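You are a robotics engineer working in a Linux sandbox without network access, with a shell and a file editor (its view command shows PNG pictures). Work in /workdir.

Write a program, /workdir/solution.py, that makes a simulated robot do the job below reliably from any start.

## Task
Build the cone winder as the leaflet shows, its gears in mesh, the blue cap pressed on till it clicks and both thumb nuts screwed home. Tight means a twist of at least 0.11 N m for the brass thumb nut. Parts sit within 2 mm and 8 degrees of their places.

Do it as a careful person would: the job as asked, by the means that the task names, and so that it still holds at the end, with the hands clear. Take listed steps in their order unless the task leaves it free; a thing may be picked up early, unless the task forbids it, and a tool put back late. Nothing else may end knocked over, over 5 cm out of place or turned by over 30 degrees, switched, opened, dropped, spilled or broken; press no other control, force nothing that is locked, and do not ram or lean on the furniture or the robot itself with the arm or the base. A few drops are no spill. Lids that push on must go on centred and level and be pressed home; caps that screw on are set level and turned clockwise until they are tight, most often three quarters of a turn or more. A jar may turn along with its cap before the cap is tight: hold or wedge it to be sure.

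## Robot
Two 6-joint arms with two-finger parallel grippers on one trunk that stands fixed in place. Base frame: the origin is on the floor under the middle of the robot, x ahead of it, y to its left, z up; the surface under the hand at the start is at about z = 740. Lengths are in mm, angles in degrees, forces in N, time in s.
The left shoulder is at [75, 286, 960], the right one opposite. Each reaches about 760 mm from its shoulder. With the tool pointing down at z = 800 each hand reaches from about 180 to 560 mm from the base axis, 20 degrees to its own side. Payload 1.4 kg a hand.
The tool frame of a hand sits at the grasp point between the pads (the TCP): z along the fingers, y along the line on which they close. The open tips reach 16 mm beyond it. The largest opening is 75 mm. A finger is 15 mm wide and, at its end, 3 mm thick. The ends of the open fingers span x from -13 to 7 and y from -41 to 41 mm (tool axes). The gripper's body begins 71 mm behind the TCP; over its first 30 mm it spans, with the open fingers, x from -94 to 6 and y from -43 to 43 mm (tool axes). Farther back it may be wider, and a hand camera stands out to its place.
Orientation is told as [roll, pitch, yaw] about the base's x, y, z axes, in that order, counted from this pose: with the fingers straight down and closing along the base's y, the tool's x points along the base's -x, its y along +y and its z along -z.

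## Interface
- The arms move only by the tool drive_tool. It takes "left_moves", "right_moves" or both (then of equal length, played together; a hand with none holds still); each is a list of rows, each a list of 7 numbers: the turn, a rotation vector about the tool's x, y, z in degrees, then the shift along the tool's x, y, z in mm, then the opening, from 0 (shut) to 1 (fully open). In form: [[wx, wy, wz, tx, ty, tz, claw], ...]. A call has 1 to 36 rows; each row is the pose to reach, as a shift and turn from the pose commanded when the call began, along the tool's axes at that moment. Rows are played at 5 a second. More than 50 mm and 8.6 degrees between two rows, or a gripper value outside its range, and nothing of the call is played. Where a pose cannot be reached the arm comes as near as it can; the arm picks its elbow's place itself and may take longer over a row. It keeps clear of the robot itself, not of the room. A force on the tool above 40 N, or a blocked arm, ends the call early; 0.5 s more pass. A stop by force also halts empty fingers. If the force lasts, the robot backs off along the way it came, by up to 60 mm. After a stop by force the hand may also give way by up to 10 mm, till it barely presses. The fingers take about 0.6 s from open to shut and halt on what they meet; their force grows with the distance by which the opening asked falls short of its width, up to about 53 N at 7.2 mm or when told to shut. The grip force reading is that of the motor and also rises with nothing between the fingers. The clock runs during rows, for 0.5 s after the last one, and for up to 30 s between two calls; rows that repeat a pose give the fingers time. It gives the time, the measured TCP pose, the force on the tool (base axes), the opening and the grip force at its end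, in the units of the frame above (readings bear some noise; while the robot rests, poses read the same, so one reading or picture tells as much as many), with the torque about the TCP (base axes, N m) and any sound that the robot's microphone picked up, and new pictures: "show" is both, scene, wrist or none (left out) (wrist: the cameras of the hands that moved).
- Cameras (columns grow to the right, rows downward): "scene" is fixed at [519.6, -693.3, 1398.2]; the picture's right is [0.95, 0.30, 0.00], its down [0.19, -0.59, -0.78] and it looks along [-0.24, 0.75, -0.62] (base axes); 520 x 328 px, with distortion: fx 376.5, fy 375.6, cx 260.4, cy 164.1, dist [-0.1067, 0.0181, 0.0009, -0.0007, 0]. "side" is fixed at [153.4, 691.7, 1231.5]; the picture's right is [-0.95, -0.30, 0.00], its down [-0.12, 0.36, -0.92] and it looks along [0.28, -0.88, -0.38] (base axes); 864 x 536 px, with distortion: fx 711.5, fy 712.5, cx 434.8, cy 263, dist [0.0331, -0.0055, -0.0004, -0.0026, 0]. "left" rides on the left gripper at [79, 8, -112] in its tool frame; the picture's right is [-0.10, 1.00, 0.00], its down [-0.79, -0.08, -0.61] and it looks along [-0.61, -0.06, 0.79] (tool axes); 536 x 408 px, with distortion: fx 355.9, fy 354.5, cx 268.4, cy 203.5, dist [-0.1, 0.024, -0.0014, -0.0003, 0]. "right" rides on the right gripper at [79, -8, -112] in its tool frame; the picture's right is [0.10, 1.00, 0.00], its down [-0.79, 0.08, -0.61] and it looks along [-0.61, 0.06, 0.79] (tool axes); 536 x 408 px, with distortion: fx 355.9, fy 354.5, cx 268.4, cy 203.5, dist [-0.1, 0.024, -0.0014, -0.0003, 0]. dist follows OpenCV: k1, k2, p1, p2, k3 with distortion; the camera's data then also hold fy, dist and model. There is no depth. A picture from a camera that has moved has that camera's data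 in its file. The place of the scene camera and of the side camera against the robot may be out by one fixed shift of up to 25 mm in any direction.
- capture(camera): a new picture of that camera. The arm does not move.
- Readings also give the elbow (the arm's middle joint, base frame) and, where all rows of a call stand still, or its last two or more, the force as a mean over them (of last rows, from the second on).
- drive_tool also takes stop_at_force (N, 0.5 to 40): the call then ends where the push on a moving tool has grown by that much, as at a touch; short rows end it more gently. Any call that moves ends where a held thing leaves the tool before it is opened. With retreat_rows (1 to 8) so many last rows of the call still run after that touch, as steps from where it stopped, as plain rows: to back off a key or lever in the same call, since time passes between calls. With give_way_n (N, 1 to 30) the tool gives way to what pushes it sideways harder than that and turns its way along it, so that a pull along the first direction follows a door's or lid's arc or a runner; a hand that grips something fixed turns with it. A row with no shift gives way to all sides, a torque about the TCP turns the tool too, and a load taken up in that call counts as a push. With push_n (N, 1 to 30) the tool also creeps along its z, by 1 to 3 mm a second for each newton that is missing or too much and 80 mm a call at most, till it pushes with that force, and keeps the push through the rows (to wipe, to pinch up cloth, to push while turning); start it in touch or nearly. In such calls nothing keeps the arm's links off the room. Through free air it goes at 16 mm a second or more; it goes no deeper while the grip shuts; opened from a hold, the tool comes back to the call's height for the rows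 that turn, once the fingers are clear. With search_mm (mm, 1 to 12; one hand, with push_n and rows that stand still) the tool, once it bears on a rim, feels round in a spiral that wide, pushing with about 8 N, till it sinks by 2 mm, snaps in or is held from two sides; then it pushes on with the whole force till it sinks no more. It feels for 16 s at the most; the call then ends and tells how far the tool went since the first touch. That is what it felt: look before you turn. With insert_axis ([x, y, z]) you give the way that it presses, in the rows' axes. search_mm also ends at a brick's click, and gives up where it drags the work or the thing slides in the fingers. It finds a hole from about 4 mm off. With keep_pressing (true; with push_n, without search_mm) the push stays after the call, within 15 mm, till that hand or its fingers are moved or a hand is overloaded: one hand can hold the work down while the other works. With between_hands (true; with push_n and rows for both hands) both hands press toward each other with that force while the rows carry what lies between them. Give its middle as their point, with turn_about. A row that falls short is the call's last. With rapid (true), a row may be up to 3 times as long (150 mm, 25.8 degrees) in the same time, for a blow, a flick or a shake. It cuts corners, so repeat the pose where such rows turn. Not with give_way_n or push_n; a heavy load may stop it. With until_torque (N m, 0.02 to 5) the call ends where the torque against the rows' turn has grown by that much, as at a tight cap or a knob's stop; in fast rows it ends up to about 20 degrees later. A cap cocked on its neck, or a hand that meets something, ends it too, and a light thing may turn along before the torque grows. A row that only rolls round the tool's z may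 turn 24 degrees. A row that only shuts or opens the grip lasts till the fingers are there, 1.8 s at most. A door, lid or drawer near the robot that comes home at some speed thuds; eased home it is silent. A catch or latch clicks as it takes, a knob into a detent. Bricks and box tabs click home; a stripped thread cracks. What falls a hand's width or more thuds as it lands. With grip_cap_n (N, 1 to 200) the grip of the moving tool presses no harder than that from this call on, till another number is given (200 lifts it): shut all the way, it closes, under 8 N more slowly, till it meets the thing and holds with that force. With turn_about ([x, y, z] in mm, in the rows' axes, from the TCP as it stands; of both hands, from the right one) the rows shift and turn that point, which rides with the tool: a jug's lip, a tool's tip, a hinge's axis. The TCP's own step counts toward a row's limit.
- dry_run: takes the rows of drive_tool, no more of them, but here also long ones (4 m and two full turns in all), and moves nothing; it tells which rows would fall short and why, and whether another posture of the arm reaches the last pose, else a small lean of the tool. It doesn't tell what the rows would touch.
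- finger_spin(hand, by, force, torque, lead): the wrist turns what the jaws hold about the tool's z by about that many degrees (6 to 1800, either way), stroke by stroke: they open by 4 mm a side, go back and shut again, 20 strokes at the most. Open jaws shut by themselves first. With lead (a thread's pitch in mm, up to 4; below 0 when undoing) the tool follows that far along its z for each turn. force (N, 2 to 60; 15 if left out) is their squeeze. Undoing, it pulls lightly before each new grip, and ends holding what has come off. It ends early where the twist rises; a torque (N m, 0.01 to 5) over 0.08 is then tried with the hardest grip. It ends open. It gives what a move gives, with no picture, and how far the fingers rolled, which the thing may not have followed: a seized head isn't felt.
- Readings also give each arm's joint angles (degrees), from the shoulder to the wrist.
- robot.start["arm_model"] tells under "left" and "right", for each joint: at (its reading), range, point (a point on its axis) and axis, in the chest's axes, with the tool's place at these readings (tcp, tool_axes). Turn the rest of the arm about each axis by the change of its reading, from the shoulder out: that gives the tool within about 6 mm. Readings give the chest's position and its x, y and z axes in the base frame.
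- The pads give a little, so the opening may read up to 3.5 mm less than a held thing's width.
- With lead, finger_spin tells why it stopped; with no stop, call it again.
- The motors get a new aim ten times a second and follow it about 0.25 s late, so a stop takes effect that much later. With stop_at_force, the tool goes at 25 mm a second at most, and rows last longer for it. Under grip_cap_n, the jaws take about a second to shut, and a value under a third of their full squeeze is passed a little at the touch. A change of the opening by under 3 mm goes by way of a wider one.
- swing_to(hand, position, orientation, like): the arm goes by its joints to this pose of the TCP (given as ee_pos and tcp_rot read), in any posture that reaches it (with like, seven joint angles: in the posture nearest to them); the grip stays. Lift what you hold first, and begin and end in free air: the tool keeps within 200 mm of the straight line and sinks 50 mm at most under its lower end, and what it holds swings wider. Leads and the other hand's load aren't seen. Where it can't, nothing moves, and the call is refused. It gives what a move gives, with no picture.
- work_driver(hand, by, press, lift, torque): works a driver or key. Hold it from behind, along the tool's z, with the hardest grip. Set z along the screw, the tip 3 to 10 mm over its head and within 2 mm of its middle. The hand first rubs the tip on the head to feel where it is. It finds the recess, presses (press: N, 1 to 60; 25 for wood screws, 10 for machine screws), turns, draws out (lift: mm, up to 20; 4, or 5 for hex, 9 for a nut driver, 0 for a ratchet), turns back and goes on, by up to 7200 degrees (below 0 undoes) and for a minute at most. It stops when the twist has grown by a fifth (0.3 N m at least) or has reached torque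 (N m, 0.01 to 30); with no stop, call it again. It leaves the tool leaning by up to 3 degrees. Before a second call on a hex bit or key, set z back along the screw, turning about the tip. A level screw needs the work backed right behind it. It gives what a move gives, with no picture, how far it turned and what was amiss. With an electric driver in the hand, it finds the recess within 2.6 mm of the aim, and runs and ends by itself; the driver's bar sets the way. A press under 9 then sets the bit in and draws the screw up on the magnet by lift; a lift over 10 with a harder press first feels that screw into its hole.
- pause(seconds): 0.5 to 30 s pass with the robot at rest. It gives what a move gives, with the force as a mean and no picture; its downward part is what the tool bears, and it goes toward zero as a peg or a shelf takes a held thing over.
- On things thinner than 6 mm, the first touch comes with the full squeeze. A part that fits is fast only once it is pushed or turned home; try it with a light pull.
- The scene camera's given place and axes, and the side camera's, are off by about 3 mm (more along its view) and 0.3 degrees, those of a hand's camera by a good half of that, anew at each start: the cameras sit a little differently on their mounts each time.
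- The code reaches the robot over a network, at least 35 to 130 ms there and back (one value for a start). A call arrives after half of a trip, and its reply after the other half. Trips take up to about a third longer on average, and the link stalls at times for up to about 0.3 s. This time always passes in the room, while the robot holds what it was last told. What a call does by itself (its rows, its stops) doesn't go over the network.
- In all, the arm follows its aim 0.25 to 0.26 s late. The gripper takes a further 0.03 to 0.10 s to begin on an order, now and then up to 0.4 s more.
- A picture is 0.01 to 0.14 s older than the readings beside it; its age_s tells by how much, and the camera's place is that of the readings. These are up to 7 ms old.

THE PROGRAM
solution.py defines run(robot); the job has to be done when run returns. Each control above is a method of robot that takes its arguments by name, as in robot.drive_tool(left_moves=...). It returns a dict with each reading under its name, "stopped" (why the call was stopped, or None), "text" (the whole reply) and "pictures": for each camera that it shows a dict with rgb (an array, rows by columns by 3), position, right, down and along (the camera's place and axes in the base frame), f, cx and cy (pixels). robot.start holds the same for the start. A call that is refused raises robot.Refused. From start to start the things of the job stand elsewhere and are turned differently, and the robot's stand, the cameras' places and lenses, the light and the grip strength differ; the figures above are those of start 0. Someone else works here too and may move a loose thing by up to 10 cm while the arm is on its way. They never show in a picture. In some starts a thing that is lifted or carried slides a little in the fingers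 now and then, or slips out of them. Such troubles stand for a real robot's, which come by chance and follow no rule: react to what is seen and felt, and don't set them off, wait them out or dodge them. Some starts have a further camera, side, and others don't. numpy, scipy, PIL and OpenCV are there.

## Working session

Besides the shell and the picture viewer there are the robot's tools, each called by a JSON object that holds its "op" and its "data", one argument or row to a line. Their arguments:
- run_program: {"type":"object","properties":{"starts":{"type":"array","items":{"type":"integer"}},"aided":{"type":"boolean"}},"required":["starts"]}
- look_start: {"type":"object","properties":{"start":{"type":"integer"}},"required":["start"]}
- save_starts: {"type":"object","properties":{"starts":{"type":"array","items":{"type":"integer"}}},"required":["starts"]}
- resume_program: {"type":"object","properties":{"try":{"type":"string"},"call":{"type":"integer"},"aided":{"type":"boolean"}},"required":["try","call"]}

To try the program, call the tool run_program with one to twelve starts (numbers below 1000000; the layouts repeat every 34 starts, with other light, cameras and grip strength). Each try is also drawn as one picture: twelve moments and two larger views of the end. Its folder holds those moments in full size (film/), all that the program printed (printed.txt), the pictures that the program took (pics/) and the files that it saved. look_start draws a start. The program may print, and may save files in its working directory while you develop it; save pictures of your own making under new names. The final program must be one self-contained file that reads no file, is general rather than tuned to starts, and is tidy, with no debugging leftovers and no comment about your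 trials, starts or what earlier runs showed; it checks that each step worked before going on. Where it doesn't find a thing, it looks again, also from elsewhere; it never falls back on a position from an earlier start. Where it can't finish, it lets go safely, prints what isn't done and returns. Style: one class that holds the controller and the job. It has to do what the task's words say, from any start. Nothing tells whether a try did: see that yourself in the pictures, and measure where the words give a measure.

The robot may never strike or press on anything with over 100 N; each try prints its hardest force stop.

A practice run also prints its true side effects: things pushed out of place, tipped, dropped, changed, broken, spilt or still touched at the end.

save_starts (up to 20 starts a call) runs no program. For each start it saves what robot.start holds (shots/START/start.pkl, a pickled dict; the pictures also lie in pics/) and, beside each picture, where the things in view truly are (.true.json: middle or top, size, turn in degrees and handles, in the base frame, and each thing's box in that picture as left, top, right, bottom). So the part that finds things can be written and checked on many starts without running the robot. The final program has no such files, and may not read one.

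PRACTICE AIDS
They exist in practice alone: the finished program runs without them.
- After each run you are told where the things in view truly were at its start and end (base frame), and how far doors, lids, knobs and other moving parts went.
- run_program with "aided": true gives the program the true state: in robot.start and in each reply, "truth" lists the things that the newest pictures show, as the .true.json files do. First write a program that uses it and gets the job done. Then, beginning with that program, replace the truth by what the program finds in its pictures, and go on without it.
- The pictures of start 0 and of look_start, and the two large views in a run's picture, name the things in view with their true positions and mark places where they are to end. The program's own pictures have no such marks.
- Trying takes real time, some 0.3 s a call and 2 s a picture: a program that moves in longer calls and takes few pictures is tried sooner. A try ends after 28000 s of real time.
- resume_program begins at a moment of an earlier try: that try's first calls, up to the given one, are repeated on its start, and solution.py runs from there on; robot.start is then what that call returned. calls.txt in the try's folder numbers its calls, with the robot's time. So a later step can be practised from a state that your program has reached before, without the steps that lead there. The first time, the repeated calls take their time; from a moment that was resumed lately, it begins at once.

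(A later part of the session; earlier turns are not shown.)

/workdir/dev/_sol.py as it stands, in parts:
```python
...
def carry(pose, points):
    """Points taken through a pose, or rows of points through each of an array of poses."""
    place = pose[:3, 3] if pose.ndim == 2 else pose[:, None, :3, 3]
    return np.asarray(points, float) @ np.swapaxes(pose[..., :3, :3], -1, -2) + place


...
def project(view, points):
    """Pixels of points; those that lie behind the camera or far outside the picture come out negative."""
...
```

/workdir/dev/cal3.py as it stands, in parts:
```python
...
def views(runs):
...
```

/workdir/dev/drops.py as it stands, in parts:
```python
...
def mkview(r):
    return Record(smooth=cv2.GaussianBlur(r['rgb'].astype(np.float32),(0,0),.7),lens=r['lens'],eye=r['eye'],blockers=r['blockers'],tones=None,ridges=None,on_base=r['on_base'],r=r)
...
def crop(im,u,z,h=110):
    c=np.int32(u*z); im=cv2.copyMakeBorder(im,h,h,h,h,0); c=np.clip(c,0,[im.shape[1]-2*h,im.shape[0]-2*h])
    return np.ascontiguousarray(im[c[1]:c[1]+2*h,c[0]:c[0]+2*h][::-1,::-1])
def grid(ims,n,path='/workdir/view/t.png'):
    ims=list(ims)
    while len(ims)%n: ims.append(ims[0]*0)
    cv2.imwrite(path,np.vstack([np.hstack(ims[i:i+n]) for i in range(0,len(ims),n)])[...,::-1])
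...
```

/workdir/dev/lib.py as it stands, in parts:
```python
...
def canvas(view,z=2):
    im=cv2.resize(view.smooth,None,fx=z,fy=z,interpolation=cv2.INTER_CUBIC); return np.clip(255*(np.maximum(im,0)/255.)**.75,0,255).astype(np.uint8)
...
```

```bash
cd /workdir/dev; python brief.py 032; grep -n "STEP crank" -A75 ../runs/032_start80/log.txt | cut -c1-200
```

```text
032_start78 950/1855 small:r30 x (.55 0.1) brass:r40 x (.58 0.7) large:l30 x (.68 0.3) crank:l30 xoxoxol25 xoxxoxoxo (.39 0.6) cap:r35 r35 x (.72 -0.4) plate:r30 r30 x (.61 -0.7) cone:r30 x (.54 1.7) n.crank:l35 x (.56 -1.7) n.cone:r30 xo (.48 -1.5)
    [140 240/616] TROUBLE the crank didn't go onto its square
    [140 240/619] set down [572.3 131.1 740.3] 30.92 0.29 2.72 3.14
    [557 928/1823]   ROBOT ['stopped in row 9 (right hand): the held thing left the tool; the commanded pose is now the measured one']
    [557 928/1823] TROUBLE the right hand was held up
    [564 940/1841]   ROBOT ['stopped in row 10 (right hand): the held thing left the tool; the commanded pose is now the measured one'
    [564 940/1841] TROUBLE the right hand was held up
    [571 950/1855]   ROBOT ['stopped in row 1 (right hand): the held thing left the tool; the commanded pose is now the measured one']
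    [571 950/1855] TROUBLE the right hand was held up
032_start79 791/1551 small:r15 x (.69 0.5) brass:r10 x (.66 0.6) large:l25 x (.69 0.3) crank:l20 x (.53 0.4) cap:r5 x (.74 0.1) plate:r25 x (.62 -0.2) cone:r5 x (.63 1.4) n.crank:r15 x (.68 1.2) n.cone:r10 x (.65 1.4) guide:r0 xxx (.59 2.9)
032_start80 979/1915 small:r25 x (.63 0.3) brass:r40 x (.63 0.4) large:l25 x (.71 0.2) crank:l15 xxxxxxxxxoxoxoxoxxxoxol20 xoxoxoxoxox (.51 0.9) cap:l35 x (.70 -0.6) plate:r30 x (.62 -0.6) cone:r20 x (.60 0.9) n.crank:l25 x (.52 0.1) n.cone:r25 x (.61 -0.1) guide:r0 x (.56 2.8)
    [202 297/735] TROUBLE the crank didn't find its place
    [202 297/737] set down [522.2 129.  740.5] 14.93 0.79 -56.56 3.17
032_start81 812/1593 small:r20 x (.62 0.4) brass:r10 x (.60 2.4) large:l15 x (.74 0.4) crank:l10 x (.54 1.3) cap:r10 x (.73 0.5) plate:r25 x (.68 -0.3) cone:r15 x (.62 0.6) n.crank:l15 x (.66 0.7) n.cone:r15 x (.66 0.7) guide:r0 x (.57 2.7)
    [408 760/1514]   ROBOT ['stopped in row 8 (right hand): the held thing left the tool; the commanded pose is now the measured one']
    [408 760/1514] TROUBLE the right hand was held up
032_start82 773/1536 small:r15 x (.64 0.5) brass:r10 xx (.67 0.8) large:l15 l15 x (.74 0.2) crank:l10 l5 x (.53 1.6) cap:r10 x (.70 0.5) plate:r25 x (.61 0.2) cone:r15 x (.61 1.2) n.crank:l15 x (.65 -0.1) n.cone:r15 x (.60 1.5) guide:r0 x (.56 2.7)
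032_start83 848/1633 small:r25 x (.62 0.1) brass:r15 xx (.75 0.8) large:l25 l25  (.15 58.7)l25 x (.75 0.3) crank:l20 x (.57 1.1) cap:r35 x (.72 -0.6) plate:r25 x (.65 -0.2) cone:r20  (.16 72.8)r20 x (.72 1.1) n.crank:l25 x (.60 0.2) n.cone:r20 x (.68 -0.2) guide:r25 x (.63 -0.2)
    [75 136/341]   ROBOT ['stopped in row 8 (left hand): the held thing left the tool; the commanded pose is now the measured one']
    [75 136/341] TROUBLE the large gear slipped out of the fingers
    [195 305/717] TROUBLE the cone isn't where it was
032_start84 842/1685 small:r15 x (.67 1.1) brass:r5 r10  (.10 -0.9)r40 xxxxx (.64 0.4) large:l20 l20 x (.75 -0.1) crank:l15 x (.48 1.7) cap:r10 xx (.67 0.5) plate:r25 xo (.64 -0.) cone:r10 x (.62 0.6) n.crank:r15 x (.65 0.6) n.cone:r10 x (.67 1.7) guide:r0 x (.56 2.5)
    [37 88/247] TROUBLE the brass gear isn't where it was
032_start85 895/1769 small:r15 x (.62 0.6) brass:r10 x (.61 0.8) large:l15  (.14 58.4)l15 l15 x (.77 0.5) crank:l10 xo (.58 0.7) cap:r10 x (.68 0.6) plate:r25 x (.65 0.1) cone:r0 x (.64 2.) n.crank:l15 x (.66 1.5) n.cone:r15 xx (.65 -0.) guide:r0 xxx (.55 5.7)r30 r40 r25 xxx (.54 0.2)
    [58 113/300] TROUBLE the large gear isn't where it was
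    [467 817/1635] TROUBLE the yarn guide doesn't sit on its seat
    [480 840/1672] TROUBLE the yarn guide slid in the fingers
    [480 840/1676] set down [ 376.9 -119.4  740. ] 37.27 0.10 81.28 2.10
032_start86 273/638 small:r15 x (.60 0.7) brass:r10  (.11 9.8)r10 x (.66 1.3) large:l15 x (.73 0.9) crank:l5 l5 l5 l5 l5 l5 l5 l5 l5 l5 l5 l5 l5 l5 l5 
    [40 97/280] TROUBLE the brass gear isn't where it was
    [114 207/517] TROUBLE the crank isn't where it was
    [117 216/532]   ROBOT ['left hand out of reach, approached as far as the arm can: row 13 (row 13: joint 6 at its end (1 is at the 
    [117 216/532] TROUBLE the left hand didn't get where it was sent
    [120 221/540]   ROBOT ['left hand out of reach, approached as far as the arm can: row 2 (row 2: joint 6 at its end (1 is at the sh
    [120 221/540] TROUBLE the left hand didn't get where it was sent
    [123 226/550]   ROBOT ['left hand out of reach, approached as far as the arm can: row 2 (row 2: joint 6 at its end (1 is at the sh
    [123 226/550] TROUBLE the left hand didn't get where it was sent
032_start87 821/1597 small:r20 x (.61 0.4) brass:r10 x (.63 0.5) large:l30 l30 x (.75 -0.1) crank:l25 x (.51 1.8) cap:r35 x (.76 -0.6) plate:r25 x (.65 -0.1) cone:r15 x (.63 0.8) n.crank:r30 x (.49 0.2) n.cone:r20 x (.64 1.3) guide:r0 x (.54 2.3)
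032_start88 768/1530 small:r15 x (.65 1.7) brass:r10 x (.63 1.2) large:l15 x (.76 0.2) crank:l10 x (.54 2.4) cap:l0 x (.70 0.6) plate:r25 x (.65 -0.1) cone:r15 x (.64 0.8) n.crank:l15 x (.61 0.7) n.cone:r15 x (.64 0.8) guide:r0 x (.58 2.6)
032_start89 790/1583 small:r15 x (.66 1.6) brass:r10 x (.69 0.9) large:l15 l15 x (.75 -0.1) crank:l10 x (.55 0.4) cap:r35 x (.61 -0.8) plate:r25 x (.55 -0.1) cone:r0 x (.62 0.5) n.crank:l15 x (.63 -0.4) n.cone:r15 x (.64 -0.2) guide:r0 xx (.61 2.5)
64:[90 157/362] STEP crank
65-[93 160/367]   look 21 l [482.7  46.8 882.9] h-29.8 t20.3 base True 0.83 140 [ 1.3 -0.4  0.6 -0.  -0.1 -0. ] sd [0.1 0.1 0.2]
66-[93 160/367] square 0.67 2.99 T515,26,779 y-81 t0 f756
67-[93 160/369] plan crank left 15.00 -54.00 -54.78 1.71
68-[95 165/377]   look 22 l [293.5 117.8 834.6] h-53.3 t15.0 base True 0.72 25 [ 0.5 -4.   2.7 -0.2 -0.2 -0.1] sd [0.7 0.5 0.6]
69-[95 165/378] located crank 0.50 [-0.1  1.8  0.4 -0.   0.2  0.8] T290,82,766 y-86 t0 f740
70-[95 165/378] located thumb nut 0.55 [ 2.9 -1.3 -1.4  0.   0.   0. ] T417,64,747 y-94 t0 f740;399,-6,747 y-99 t0 f740
71-[95 165/378] located thumb nut 0.47 [-2.2  1.1  0.1 -0.  -0.  -0. ] T417,64,747 y-94 t0 f740;399,-6,747 y-99 t0 f740
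72-[100 171/389]   look 23 l [293.  115.7 771.2] h-54.1 t15.1 base False 0.63 13 [-0.1  0.  -0.4  0.   0.   0. ] sd [1.  0.6 0.6]
73-[100 171/390] at grip 0.43 [-0.7  2.4  1.4  0.3 -0.2  0.1]
74-[103 173/396]   look 24 l [291.4 116.7 791.3] h-53.7 t15.1 base True 0.67 22 [-0.2 -0.3 -0.  -0.   0.  -0. ] sd [0.9 0.6 0.6]
75-[103 173/396] held 16.50 0.38 32.76 [ 1.6 -0.9  1.5 -0.6 -0.3  1.1] T289,81,787 y-84 t0 f761
76-[105 177/409]   look 25 l [521.2  83.7 859.5] h-56.9 t14.9 base True 0.80 111 [-1.5 -0.1 -0.7  0.   0.1 -0.1] sd [0.1 0.2 0.3]
77-[105 177/409] held 16.50 0.41 35.38 [-0.4 -0.5  0.  -0.2  0.1 -0.6] T516,48,856 y-88 t1 f829
78-[107 180/414]   lowered to 66.90 [0.9 0.2 2.1 0.2 0.2 0. ] [-0.2, 0.1, 0.9] 16.50
79-[108 180/417]   look 26 l [521.   84.3 838.2] h-56.4 t14.2 base True 0.81 108 [-0.6 -0.4 -0.  -0.1  0.1 -0. ] sd [0.1 0.2 0.2]
80-[108 180/417] held 16.50 0.48 40.66 [-0.2 -0.9  0.4 -0.7 -0.2 -0.6] T516,49,834 y-87 t1 f807
81-[111 184/427]   hole 0 0 [1.1 0. ] [ 1.4 -0.7] -1.75
82-[112 185/430]   lowered to 68.90 [-1.   1.   0.4  0.2  0.2 -0. ] [-3.7, 1.7, -0.5] 16.50
83-[116 190/443]   hole 1 0 [-1.2  0.2] [-1.7 -0.5] 0.14
84-[117 192/446]   lowered to 68.90 [-2.2  0.6 -4.6  0.4  0.7  0. ] [-1.1, 0.8, -1.4] 16.40
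85-[118 192/448]   look 27 l [515.6  87.  834.1] h-55.9 t13.1 base True 0.79 103 [-0.4 -0.4 -0.  -0.  -0.  -0. ] sd [0.1 0.2 0.2]
86-[118 192/448] held 16.40 0.53 44.38 [ 0.1 -0.3 -0.2  0.   0.4  0.1] T511,52,830 y-87 t2 f802
87-[121 196/458]   hole 2 0 [-0.8  2.6] [-0.9 -0.3] 0.12
88-[122 197/462]   lowered to 68.90 [ 0.5 -0.2 -0.4  0.1  0.3  0.1] [6.5, -2.3, -1.4] 16.50
89-[126 202/475]   hole 3 5 [-0.9  0.6] [-0.6 -1.3] 0.06
90-[127 203/478]   lowered to 68.90 [-2.4 -0.2 -2.8  0.3  0.8 -0.1] [0.1, 0.2, -2.1] 16.30
91-[128 203/480]   look 28 l [511.4  85.6 836.3] h-51.1 t13.3 base True 0.84 113 [ 0.   0.2  0.1 -0.   0.  -0. ] sd [0.1 0.2 0.2]
92-[128 203/480] held 16.30 0.56 48.64 [ 0.3 -0.1 -0.9  0.5  0.2  0.2] T510,51,832 y-82 t2 f804
93-[132 209/492]   hole 4 -5 [0.2 1.9] [ 2.7 -2.1] -0.61
94-[133 210/496]   lowered to 68.90 [-0.4 -0.6 -3.1  0.2  0.3 -0.1] [2.9, -1.1, -1.0] 16.30
95-[137 215/507]   hole 5 0 [ 0.4 -0.3] [-0.6 -2.2] 0.29
96-[138 216/510]   lowered to 68.90 [-1.7 -0.1 -5.1  0.5  0.7 -0. ] [0.6, -0.1, -2.0] 16.30
97-[139 216/512]   look 29 l [517.2  84.9 834.3] h-56.2 t13.8 base True 0.82 107 [-0.3 -0.5  0.1 -0.   0.  -0. ] sd [0.1 0.2 0.2]
98-[139 216/512] held 16.30 0.54 46.14 [-0.1 -0.2 -0.1 -0.1  0.1 -0.1] T513,50,830 y-87 t1 f803
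99-[142 221/522]   hole 6 0 [1.6 1.9] [3.  0.2] -0.58
100-[143 222/526]   lowered to 68.90 [-2.6 -1.  -4.   0.4  0.8  0.1] [0.7, -0.1, -1.4] 16.30
101-[148 228/539]   hole 7 -5 [-1.6  0.4] [-1.4 -0.7] 0.97
102-[149 229/542]   lowered to 68.90 [-1.4 -0.7 -2.6  0.2  0.4  0. ] [6.2, -3.0, -0.2] 16.30
103-[150 229/545]   look 30 l [521.1  86.4 838.4] h-61.1 t14.5 base True 0.83 105 [-0.3 -0.8  0.1 -0.   0.  -0. ] sd [0.1 0.2 0.2]
104-[150 229/545] held 16.30 0.51 42.27 [ 0.3 -0.1 -0.5  0.3  0.   0.2] T514,51,835 y-92 t1 f808
105-[154 235/559]   hole 8 5 [1.1 1.4] [ 0.3 -1.7] 1.26
106-[155 237/565]   rubbed [-0.7 -1.5] 2.06
107-[156 238/567]   lowered to 68.90 [-1.4 -0.9 -1.9  0.4  0.4 -0.2] [-0.4, -0.1, -2.1] 16.30
108-[161 244/581]   hole 9 0 [-0.2 -0.3] [-0.5 -1. ] 1.62
109-[162 247/586]   rubbed [-1.5 -1.1] 2.37
110-[163 248/590]   lowered to 68.90 [ 0.8 -0.1  2.8 -0.2 -0.1  0. ] [-1.0, -0.2, -0.9] 16.30
111-[164 248/592]   look 31 l [519.9  84.2 842.3] h-56.2 t15.1 base True 0.80 107 [-0.3  0.5 -0.5  0.   0.   0. ] sd [0.1 0.2 0.2]
112-[164 248/592] held 16.30 0.49 41.21 [ 0.2  0.  -0.4  0.2  0.   0.1] T515,49,839 y-87 t1 f812
113-[169 254/605]   hole 10 0 [ 0.9 -0.6] [-0.2 -1.3] 1.88
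114-[170 257/614]   rubbed [-1.6 -1.7] 2.23
115-[171 258/617]   lowered to 68.90 [ 0.4 -0.9  1.4 -0.1  0.1  0.1] [-3.3, 0.8, -1.8] 16.30
116-[174 262/628]   hole 11 0 [-5.2  3.4] [-1.  -0.2] 1.88
117-[175 264/635]   rubbed [-1.8 -1.3] 2.45
118-[176 266/638]   lowered to 68.90 [-0.2 -0.4 -2.5 -0.   0.4  0. ] [-0.9, -0.2, -0.9] 16.30
119-[177 266/640]   look 32 l [514.2  88.2 837.1] h-56.4 t14.9 base True 0.80 103 [ 0.2  0.2 -0.  -0.   0.   0. ] sd [0.1 0.2 0.2]
120-[177 266/640] held 16.30 0.53 43.86 [-0.1 -0.2  0.2 -0.2  0.1 -0.1] T510,53,834 y-87 t0 f807
121-[181 271/655]   hole 12 0 [ 1.2 -0.7] [ 3.4 -3.2] 0.10
122-[182 272/658]   lowered to 68.90 [ 0.7 -0.2 -4.   0.2  0.   0.1] [3.8, -0.5, -1.9] 16.30
123-[186 277/670]   hole 13 0 [-0.8  4.4] [0.7 3.1] 0.31
124-[187 278/672]   lowered to 68.90 [ 1.  -0.8 -4.8 -0.   0.3  0.2] [2.3, -0.9, -1.9] 16.30
125-[188 278/675]   look 33 l [519.   89.9 834.6] h-56.2 t14.8 base True 0.80 104 [-0.1  0.  -0.1  0.  -0.  -0. ] sd [0.1 0.2 0.2]
126-[188 278/675] held 16.30 0.54 44.58 [ 0.1 -0.1  0.1 -0.1  0.   0.1] T515,55,831 y-87 t0 f804
127-[193 285/694]   hole 14 -5 [-0.8  0.9] [-0.8 -1.1] 1.43
128-[194 287/702]   rubbed [-1.7 -1.6] 1.66
129-[195 288/705]   lowered to 68.90 [-0.6 -0.3 -2.5  0.1  0.1  0. ] [-3.5, 1.4, -1.3] 16.30
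130-[199 294/720]   hole 15 0 [-0.9 -1.4] [-0.5 -2. ] 1.65
131-[200 296/729]   rubbed [-1.6 -1.8] 2.40
132-[201 297/733]   lowered to 68.90 [ 0.6 -0.1 -1.  -0.1  0.  -0.1] [-1.3, -0.8, -1.2] 16.30
133-[202 297/735]   look 34 l [518.3  83.9 838.3] h-56.6 t15.0 base True 0.81 108 [-0.3 -0.3 -0.1 -0.   0.  -0. ] sd [0.1 0.2 0.2]
134-[202 297/735] held 16.30 0.49 40.38 [ 0.1  0.1 -0.2  0.1  0.1  0.2] T514,49,835 y-87 t1 f808
135-[202 297/735] TROUBLE the crank didn't find its place
136-[202 297/737] set down [522.2 129.  740.5] 14.93 0.79 -56.56 3.17
137-[204 301/747]   look 35 l [519.8 181.1 798.5] h-56.5 t15.3 base True 0.76 47 [ 0.2  0.7 -1.2  0.1 -0.   0. ] sd [0.1 0.4 0.3]
138-[204 301/747] held 16.30 0.50 38.42 [ 0.4 -1.1  1.2 -1.2 -0.5  0. ] T515,146,795 y-87 t1 f768
139-[205 303/751]   lowered to -4.47 [ 1.   0.4  4.3 -0.3 -0.4  0.1] [-1.0, 1.1, 3.8] 16.30
```

```bash
cd /workdir/dev; grep -H -E "^\[[0-9 /]*\] square|seated large|seated small|seated crank|seated cone plate" ../runs/032_*/log.txt | cut -c9-200
```

```text
032_start78/log.txt:[49 114/318] seated small gear 0.55 93.10 [-0.3  0.   0.1 -0.1 -0.2  2.6] T565,-72,778 y-87 t0 f756
032_start78/log.txt:[104 193/487] seated large gear 0.68 273.61 [ -0.5   0.1   0.3  -0.    0.1 -83.7] T565,26,779 y-84 t0 f756
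032_start78/log.txt:[107 196/494] square 0.62 -167.62 T565,26,779 y-84 t0 f756
032_start78/log.txt:[196 311/795] seated crank 0.39 79.93 [ -0.2  -0.6   0.6  -7.    1.  -10.6] T564,52,815 y-88 t6 f785
032_start78/log.txt:[227 356/884] square 0.59 7.47 T565,-73,778 y-82 t0 f756
032_start78/log.txt:[252 387/959] seated cone plate 0.61 86.93 [-0.5 -0.5 -0.7  0.1  0.2 89.9] T564,-73,796 y-83 t0 f790
032_start79/log.txt:[32 80/230] seated small gear 0.69 110.13 [-0.1 -0.   0.5 -0.2 -0.1 68.8] T465,-122,778 y-111 t0 f756
032_start79/log.txt:[79 147/369] seated large gear 0.69 250.31 [ -0.3  -0.1   0.3  -0.    0.1 -90.4] T465,-24,779 y-90 t0 f756
032_start79/log.txt:[82 151/377] square 0.67 -90.41 T465,-24,779 y-90 t0 f756
032_start79/log.txt:[104 178/437] seated crank 0.53 116.36 [ 0.8 -0.6  0.4 -5.9  0.8  0.2] T465,2,815 y-90 t6 f785
032_start79/log.txt:[130 219/526] square 0.67 143.37 T465,-123,778 y-127 t0 f756
032_start79/log.txt:[153 247/589] seated cone plate 0.62 89.59 [-0.4  0.3 -0.2  0.3  0.2 90.1] T465,-123,796 y-127 t0 f790
032_start80/log.txt:[35 77/196] seated small gear 0.63 106.14 [-0.2 -0.   0.3 -0.3 -0.1  5.3] T515,-72,778 y-85 t0 f756
032_start80/log.txt:[90 157/362] seated large gear 0.71 254.80 [  0.    0.1   0.2   0.   -0.1 -80.9] T515,26,779 y-81 t0 f756
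032_start80/log.txt:[93 160/367] square 0.67 2.99 T515,26,779 y-81 t0 f756
032_start80/log.txt:[258 373/929] seated crank 0.51 113.51 [ 0.9 -0.1  0.9 -6.3  1.   0.9] T514,52,815 y-86 t6 f784
032_start80/log.txt:[282 405/1002] square 0.52 80.26 T515,-73,778 y-100 t0 f756
032_start80/log.txt:[306 442/1071] seated cone plate 0.62 87.20 [  -0.    -0.5   -0.6   -0.1    0.  -179.8] T515,-73,796 y-10 t0 f790
032_start81/log.txt:[39 95/265] seated small gear 0.62 112.07 [-0.3 -0.1  0.4 -0.2 -0.1 12.5] T465,-72,778 y-77 t0 f756
032_start81/log.txt:[89 169/429] seated large gear 0.74 285.39 [  0.3   0.1   0.4   0.1   0.1 -89.5] T465,26,779 y-90 t0 f756
032_start81/log.txt:[92 172/436] square 0.73 -89.51 T465,26,779 y-90 t0 f756
032_start81/log.txt:[114 199/500] seated crank 0.54 113.36 [ 0.4 -0.4  1.3 -5.9  1.2  0.4] T465,52,815 y-90 t6 f785
032_start81/log.txt:[138 235/576] square 0.61 11.43 T465,-73,778 y-79 t0 f756
032_start81/log.txt:[164 265/649] seated cone plate 0.68 97.87 [-0.4 -0.9 -0.3 -0.3  0.2 -0.1] T465,-73,796 y-79 t0 f790
032_start82/log.txt:[34 69/165] seated small gear 0.64 105.85 [-0.1 -0.1  0.5 -0.2 -0.2 75. ] T465,-73,778 y-105 t0 f756
032_start82/log.txt:[88 148/335] seated large gear 0.74 257.00 [-0.1 -0.1  0.2 -0.  -0.1 89.2] T465,26,779 y-91 t0 f756
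032_start82/log.txt:[91 151/341] square 0.71 89.17 T465,26,779 y-91 t0 f756
032_start82/log.txt:[116 183/407] seated crank 0.53 117.20 [ 0.8 -0.5  1.6 -5.9 -0.5 -0.2] T466,52,815 y-91 t6 f785
032_start82/log.txt:[143 224/503] square 0.62 79.27 T465,-73,778 y-101 t0 f756
032_start82/log.txt:[169 255/577] seated cone plate 0.61 88.78 [ 0.2 -1.   0.2 -0.2  0.   0.2] T465,-73,796 y-101 t0 f790
032_start83/log.txt:[32 71/208] seated small gear 0.62 107.94 [ -0.4   0.    0.1  -0.2   0.2 111.7] T515,-72,778 y-68 t0 f756
032_start83/log.txt:[79 140/349] seated large gear 0.15 29.42 [ 0.2  0.1 58.7  0.1 -0.   9. ] T535,125,763 y-91 t0 f740
032_start83/log.txt:[113 199/478] seated large gear 0.75 273.11 [-0.4 -0.1  0.3  0.1  0.  89.3] T515,26,779 y-91 t0 f756
032_start83/log.txt:[116 202/485] square 0.72 89.27 T515,26,779 y-91 t0 f756
032_start83/log.txt:[139 230/550] seated crank 0.57 125.66 [-0.  -0.6  1.1 -5.5  0.2  0.3] T515,52,815 y-91 t6 f785
032_start83/log.txt:[167 269/635] square 0.67 113.21 T515,-73,778 y-67 t0 f756
032_start83/log.txt:[192 299/706] seated cone plate 0.65 92.09 [-0.4 -0.3 -0.2 -0.1  0.2  0.2] T515,-73,796 y-157 t0 f790
032_start84/log.txt:[32 78/226] seated small gear 0.67 107.07 [-0.6 -0.1  1.1  0.  -0.3 10.1] T465,-123,778 y-80 t0 f756
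032_start84/log.txt:[124 217/537] seated large gear 0.75 290.81 [  0.1   0.   -0.1   0.    0.  -90. ] T465,-24,779 y-90 t0 f756
032_start84/log.txt:[127 221/544] square 0.72 -90.11 T465,-24,779 y-90 t0 f756
032_start84/log.txt:[151 249/608] seated crank 0.48 102.28 [-0.5 -0.3  1.7 -7.3  0.3 -0.3] T465,2,815 y-90 t6 f785
032_start84/log.txt:[179 289/697] square 0.64 9.24 T465,-123,778 y-81 t0 f756
032_start84/log.txt:[205 321/777] seated cone plate 0.64 93.09 [ 0.1  0.4 -0.   0.6  0.2 90. ] T466,-123,796 y-81 t0 f790
032_start85/log.txt:[32 72/211] seated small gear 0.62 102.44 [ -0.3  -0.3   0.6  -0.4   0.2 168.7] T465,-73,778 y-101 t0 f756
032_start85/log.txt:[62 118/310] seated large gear 0.14 34.31 [-0.4 -0.1 58.4  0.1 -0.1 -1. ] T447,135,763 y-98 t0 f740
032_start85/log.txt:[96 165/412] seated large gear 0.77 286.67 [-0.2 -0.1  0.5  0.1 -0.1 88.6] T465,26,779 y-91 t0 f756
032_start85/log.txt:[99 169/420] square 0.73 88.60 T465,26,779 y-91 t0 f756
032_start85/log.txt:[123 198/493] seated crank 0.58 128.59 [ 0.2 -0.7  0.7 -5.9  0.3  0.3] T465,52,815 y-92 t6 f785
032_start85/log.txt:[150 237/578] square 0.63 168.89 T465,-73,778 y-101 t0 f756
032_start85/log.txt:[173 266/646] seated cone plate 0.65 95.21 [-0.3 -0.4  0.1 -0.3  0.4 -0.1] T465,-72,796 y169 t0 f790
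032_start86/log.txt:[37 89/261] seated small gear 0.60 96.56 [-0.5 -0.1  0.7  0.1 -0.4 17.4] T465,-73,778 y-73 t0 f756
032_start86/log.txt:[103 187/467] seated large gear 0.73 259.51 [-0.4  0.2  0.9  0.1 -0.1 89.4] T465,26,779 y-91 t0 f756
032_start86/log.txt:[106 191/474] square 0.70 89.49 T465,26,779 y-91 t0 f756
032_start87/log.txt:[35 75/224] seated small gear 0.61 103.83 [-0.3  0.1  0.4 -0.3 -0.  67.1] T515,-122,778 y-113 t0 f756
032_start87/log.txt:[89 158/396] seated large gear 0.75 290.24 [ 0.1 -0.5 -0.1  0.2  0.1 -0.6] T515,-24,779 y179 t0 f756
032_start87/log.txt:[92 161/405] square 0.71 -0.62 T515,-24,779 y179 t0 f756
032_start87/log.txt:[114 188/472] seated crank 0.51 116.27 [-0.1 -0.3  1.8 -5.9  0.   0.4] T515,2,815 y-91 t6 f785
032_start87/log.txt:[140 228/563] square 0.59 67.46 T515,-122,778 y-113 t0 f756
032_start87/log.txt:[165 260/638] seated cone plate 0.65 92.56 [ 0.5 -0.1 -0.1 -0.1  0.4 90.4] T516,-122,796 y-22 t0 f790
032_start88/log.txt:[36 78/217] seated small gear 0.65 104.25 [-1.  -0.1  1.7 -0.2  0.2 32.4] T465,-73,778 y-57 t0 f756
032_start88/log.txt:[85 150/377] seated large gear 0.76 276.41 [ -0.1   0.    0.2   0.    0.  -88.8] T465,26,779 y-89 t0 f756
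032_start88/log.txt:[88 153/383] square 0.72 -88.85 T465,26,779 y-89 t0 f756
032_start88/log.txt:[110 179/440] seated crank 0.54 117.62 [-0.   0.2  2.4 -5.8  1.1  0.5] T465,52,815 y-89 t6 f785
032_start88/log.txt:[135 218/531] square 0.62 32.65 T465,-73,778 y-57 t0 f756
032_start88/log.txt:[161 252/607] seated cone plate 0.65 93.75 [ 0.1 -0.5 -0.1 -0.3  0.3 -0.2] T465,-73,796 y-147 t0 f790
032_start89/log.txt:[37 81/234] seated small gear 0.66 107.50 [-0.7  0.   1.6 -0.  -0.3 22.4] T465,-72,778 y-68 t0 f756
032_start89/log.txt:[88 152/398] seated large gear 0.75 279.22 [ -0.1  -0.3  -0.1   0.1   0.1 -90. ] T465,26,779 y-90 t0 f756
032_start89/log.txt:[91 156/404] square 0.71 -89.97 T465,26,779 y-90 t0 f756
032_start89/log.txt:[114 182/467] seated crank 0.55 115.11 [-0.1 -0.6  0.4 -5.9  0.1  0.5] T464,52,815 y-90 t6 f785
032_start89/log.txt:[142 225/558] square 0.69 22.67 T465,-72,778 y-68 t0 f756
032_start89/log.txt:[166 253/626] seated cone plate 0.55 79.13 [-0.3 -0.6 -0.1 -0.3  0.2 -0.2] T465,-73,796 y-67 t0 f790
```

```bash
cd /workdir/dev; cat sheet.py; cat drops.py | head -60; grep -n "STEP large" -A32 ../runs/032_start80/log.txt | cut -c1-200; grep -n "square 0" -B3 ../runs/032_start78/log.txt | head -8 | cut -c1-200
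```

```text
import cv2,numpy as np,sys
d=sys.argv[1]; ks=[int(k) for k in sys.argv[2].split(',')]; y0,y1,x0,x1=[int(v) for v in sys.argv[3].split(',')] if len(sys.argv)>3 else (300,816,330,750)
z=float(sys.argv[4]) if len(sys.argv)>4 else 1
ims=[]
for k in ks:
    im=cv2.resize(cv2.imread('/workdir/runs/%s/v%03d.jpg'%(d,k))[y0:y1,x0:x1],None,fx=z,fy=z,interpolation=cv2.INTER_AREA); cv2.putText(im,str(k),(3,20),0,.7,(0,0,255),2); ims.append(im)
n=max(1,min(len(ims),1750//ims[0].shape[1]))
while len(ims)%n: ims.append(ims[0]*0)
cv2.imwrite('/workdir/view/t.png',np.vstack([np.hstack(ims[i:i+n]) for i in range(0,len(ims),n)]))
from lib import *
import glob,re,os
import cal3
from cal3 import ORIGIN,NAME
BYNAME={k.name:k for k in KINDS.values()}
def collect(pat):
    out=[]
    for d in sorted(glob.glob('/workdir/runs/'+pat)):
        s=int(d.split('start')[1]); V={r['n']:r for r in pickle.load(open(d+'/views.pkl','rb'))}; L=pickle.load(open(d+'/log.pkl','rb'))[1]; seen=set()
        for l in open(d+'/log.txt'):
            m=re.search(r'DROP (.*) lost \[(.*?)\] at \[(.*?)\] rel .* tilt (\d+) foot \[(.*?),.*views (\d+) (\d+)',l)
            if not m or m.group(3) in seen: continue
            seen.add(m.group(3)); vs=[]
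            for n in range(int(m.group(6)),int(m.group(7))+1):
                r=dict(V[n]); r['rgb']=L[r['call']][2]['pictures'][r['side']]['rgb']; vs.append(r)
            c=np.array(m.group(3).split(),float); shift=np.r_[vs[0]['base'][:2,3]-ORIGIN[s%34],0]
            out.append(dict(s=s,kind=m.group(1),lost=np.array(m.group(2).split(),float),c=c+shift,shift=shift,tilt=int(m.group(4)),foot=float(m.group(5)),views=vs))
    return out
def mkview(r):
    return Record(smooth=cv2.GaussianBlur(r['rgb'].astype(np.float32),(0,0),.7),lens=r['lens'],eye=r['eye'],blockers=r['blockers'],tones=None,ridges=None,on_base=r['on_base'],r=r)
def centre_in(case,r):
    T=[np.array(t['centre'])+case['shift'] for t in r['truth'] if t['name']==NAME[case['kind']]]
    T=[t for t in T if np.linalg.norm(t-case['c'])<(25 if case['kind']=='thumb nut' else 150)]
    return T[0] if T else None
def crop(im,u,z,h=110):
    c=np.int32(u*z); im=cv2.copyMakeBorder(im,h,h,h,h,0); c=np.clip(c,0,[im.shape[1]-2*h,im.shape[0]-2*h])
    return np.ascontiguousarray(im[c[1]:c[1]+2*h,c[0]:c[0]+2*h][::-1,::-1])
def grid(ims,n,path='/workdir/view/t.png'):
    ims=list(ims)
    while len(ims)%n: ims.append(ims[0]*0)
    cv2.imwrite(path,np.vstack([np.hstack(ims[i:i+n]) for i in range(0,len(ims),n)])[...,::-1])
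if __name__=='__main__':
    C=collect('02[89]_*'); pickle.dump(C,open('drops.pkl','wb')); print(len(C))
    ims=[]
    for i,c in sorted(enumerate(C),key=lambda x:x[1]['kind']):
        if c['tilt']<3 and c['foot']<742: continue
        v=mkview(c['views'][1]); im=crop(canvas(v,1.25),project(v,c['c']),1.25,100); cv2.putText(im,'%d t%d'%(i,c['tilt']),(2,14),0,.5,(255,255,0),1); ims.append(im)
    grid(ims,8)
46:[62 117/283] STEP large gear
47-[62 117/285] plan large gear left 25.00 0.00 -5.05 1.28
48-[65 127/298]   look 16 l [510.  165.5 828.4] h0.2 t25.0 base True 0.78 56 [-1.8 -1.9 -0.8  0.1  0.1  0.1] sd [0.5 0.4 0.5]
49-[65 127/298] located large gear 0.64 [ 1.8  1.9 -0.7 -0.1  0.1  0.2] T514,160,763 y-79 t0 f740
50-[70 132/306]   look 17 l [519.5 168.1 770.8] h0.4 t25.0 base True 0.62 23 [-0.6 -0.5 -0.7  0.   0.  -0.1] sd [0.7 0.5 0.5]
51-[70 132/306] at grip 0.61 [-1.3 -2.3 -1.1 -0.1  0.  -0.4]
52-[75 137/318]   look 18 l [514.2 168.8 780.2] h0.4 t23.4 base True 0.59 26 [ 0.9 -0.2  2.  -0.1 -0.2  0. ] sd [0.6 0.4 0.4]
53-[75 137/318] held 24.80 0.65 255.34 [ 0.1 -0.1  0.2 -0.  -1.2  2.5] T508,163,772 y-76 t1 f749
54-[77 140/326]   look 19 l [516.9  31.4 859.4] h-13.4 t23.3 base True 0.70 84 [ 0.3  0.7  1.4 -0.2 -0.   0.1] sd [0.2 0.1 0.2]
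55-[77 140/326] held 24.80 0.64 251.73 [-0.1  0.1  0.   0.1  0.1  0. ] T511,24,851 y-90 t1 f828
56-[81 145/336]   hole 0 0 [-0.3  0. ] [-0.6  0.4] 8.11
57-[83 148/342]   lowered to 28.90 [ 0.  -0.5  1.8 -0.1  0.2 -0.1] [1.4, -1.8, -3.3] 23.60
58-[84 150/347]   lowered to 16.90 [ 0.1 -0.8  4.3 -0.2  0.1 -0.1] [1.5, -1.0, -2.5] 23.60
59-[85 152/351]   lowered to 10.90 [-0.2 -0.8  4.6 -0.1  0.1 -0.1] [-0.9, 0.8, -0.8] 23.60
60-[86 153/353]   lowered to 14.90 [ 0.3 -0.6  0.5  0.1  0.1  0.1] [0.8, -2.0, -2.6] 23.60
61-[90 157/361]   look 20 l [519.1  34.6 830.7] h-13.4 t24.8 base True 0.76 106 [-2.5 -2.  -0.8 -0.2  0.1 -0.1] sd [0.1 0.1 0.2]
62-[90 157/362] seated large gear 0.71 254.80 [  0.    0.1   0.2   0.   -0.1 -80.9] T515,26,779 y-81 t0 f756
63-[90 157/362] CHECKPOINT large_gear
64-[90 157/362] STEP crank
65-[93 160/367]   look 21 l [482.7  46.8 882.9] h-29.8 t20.3 base True 0.83 140 [ 1.3 -0.4  0.6 -0.  -0.1 -0. ] sd [0.1 0.1 0.2]
66-[93 160/367] square 0.67 2.99 T515,26,779 y-81 t0 f756
67-[93 160/369] plan crank left 15.00 -54.00 -54.78 1.71
68-[95 165/377]   look 22 l [293.5 117.8 834.6] h-53.3 t15.0 base True 0.72 25 [ 0.5 -4.   2.7 -0.2 -0.2 -0.1] sd [0.7 0.5 0.6]
69-[95 165/378] located crank 0.50 [-0.1  1.8  0.4 -0.   0.2  0.8] T290,82,766 y-86 t0 f740
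70-[95 165/378] located thumb nut 0.55 [ 2.9 -1.3 -1.4  0.   0.   0. ] T417,64,747 y-94 t0 f740;399,-6,747 y-99 t0 f740
71-[95 165/378] located thumb nut 0.47 [-2.2  1.1  0.1 -0.  -0.  -0. ] T417,64,747 y-94 t0 f740;399,-6,747 y-99 t0 f740
72-[100 171/389]   look 23 l [293.  115.7 771.2] h-54.1 t15.1 base False 0.63 13 [-0.1  0.  -0.4  0.   0.   0. ] sd [1.  0.6 0.6]
73-[100 171/390] at grip 0.43 [-0.7  2.4  1.4  0.3 -0.2  0.1]
74-[103 173/396]   look 24 l [291.4 116.7 791.3] h-53.7 t15.1 base True 0.67 22 [-0.2 -0.3 -0.  -0.   0.  -0. ] sd [0.9 0.6 0.6]
75-[103 173/396] held 16.50 0.38 32.76 [ 1.6 -0.9  1.5 -0.6 -0.3  1.1] T289,81,787 y-84 t0 f761
76-[105 177/409]   look 25 l [521.2  83.7 859.5] h-56.9 t14.9 base True 0.80 111 [-1.5 -0.1 -0.7  0.   0.1 -0.1] sd [0.1 0.2 0.3]
77-[105 177/409] held 16.50 0.41 35.38 [-0.4 -0.5  0.  -0.2  0.1 -0.6] T516,48,856 y-88 t1 f829
78-[107 180/414]   lowered to 66.90 [0.9 0.2 2.1 0.2 0.2 0. ] [-0.2, 0.1, 0.9] 16.50
70-[104 193/487] CHECKPOINT large_gear
71-[104 193/487] STEP crank
72-[107 196/494]   look 26 l [515.4  54.8 895.3] h-26.8 t25.8 base True 0.77 120 [-0.8 -0.  -0.2  0.1  0.1 -0.2] sd [0.2 0.2 0.2]
73:[107 196/494] square 0.62 -167.62 T565,26,779 y-84 t0 f756
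--
162-[224 351/876] CHECKPOINT blue_cap
163-[224 351/876] STEP cone plate
164-[227 356/884]   look 48 r [530.4 -73.  882.5] h24.7 t19.9 base True 0.80 118 [0.1 0.7 0.1 0.2 0.2 0. ] sd [0.1 0.2 0.2]
```

```bash
cd /workdir/dev; cat lib.py | head -50; cat > sq1.py <<'EOF'
from drops import *
def load(d,n):
    V={r['n']:r for r in pickle.load(open('/workdir/runs/'+d+'/views.pkl','rb'))}; L=pickle.load(open('/workdir/runs/'+d+'/log.pkl','rb'))[1]
    r=dict(V[n]); r['rgb']=L[r['call']][2]['pictures'][r['side']]['rgb']; return r
if __name__=='__main__':
  ims=[]
  for d,n in (('032_start80',20),('032_start80',21),('032_start78',25),('032_start78',26),('032_start79',19),('032_start79',20)):
    r=load(d,n); v=mkview(r); P=dict(r['parts'])['large gear']
    if P is None: continue
    im=crop(canvas(v,4),project(v,carry(P,[0,0,35])),4,200); ims.append(im)
  grid(ims,3)
EOF
export OMP_NUM_THREADS=1 OPENBLAS_NUM_THREADS=1; python sq1.py
```

```text
import build,numpy as np
open('/workdir/dev/_sol.py','w').write(build.source())
from _sol import *
from common import load,truth,save,tile,camR,pickle
from base import rpy
np.set_printoptions(precision=2,suppress=True,linewidth=170)
KINDS={'small gear wheel':SMALL_GEAR,'brass gear wheel':BRASS_GEAR,'large gear wheel':LARGE_GEAR,'crank handle':CRANK,'cone plate':CONE_PLATE,'blue cap':CAP,'winding cone':CONE,'brass thumb nut':NUT,'yarn guide':GUIDE}
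def truepose(t):
    p=upright(np.r_[t['centre'][:2],t['foot_top_z'][0]],t['yaw']+(10 if t['name'][:7]=='brass g' else 0))
    return p@frame((24,0,0)) if t['name']=='crank handle' else p
def canvas(view,z=2):
    im=cv2.resize(view.smooth,None,fx=z,fy=z,interpolation=cv2.INTER_CUBIC); return np.clip(255*(np.maximum(im,0)/255.)**.75,0,255).astype(np.uint8)
def dots(im,view,model,pose,z=2,blockers=(),col=(0,255,255)):
    px=sight(view,model,pose,blockers).pixels
    for u in px: cv2.circle(im,tuple(np.int32(np.round((u+.5)*z-.5))),1 if z>2 else 0,col,-1)
    return px
def startview(d,h):
    p=d['pictures'][h]; tool=frame(d[h+'_ee_pos'],rpy(d[h+'_tcp_rot']))
    return make_view(p,frame(p['position'],camR(p).T),placed(hand_hulls(75),tool))
```

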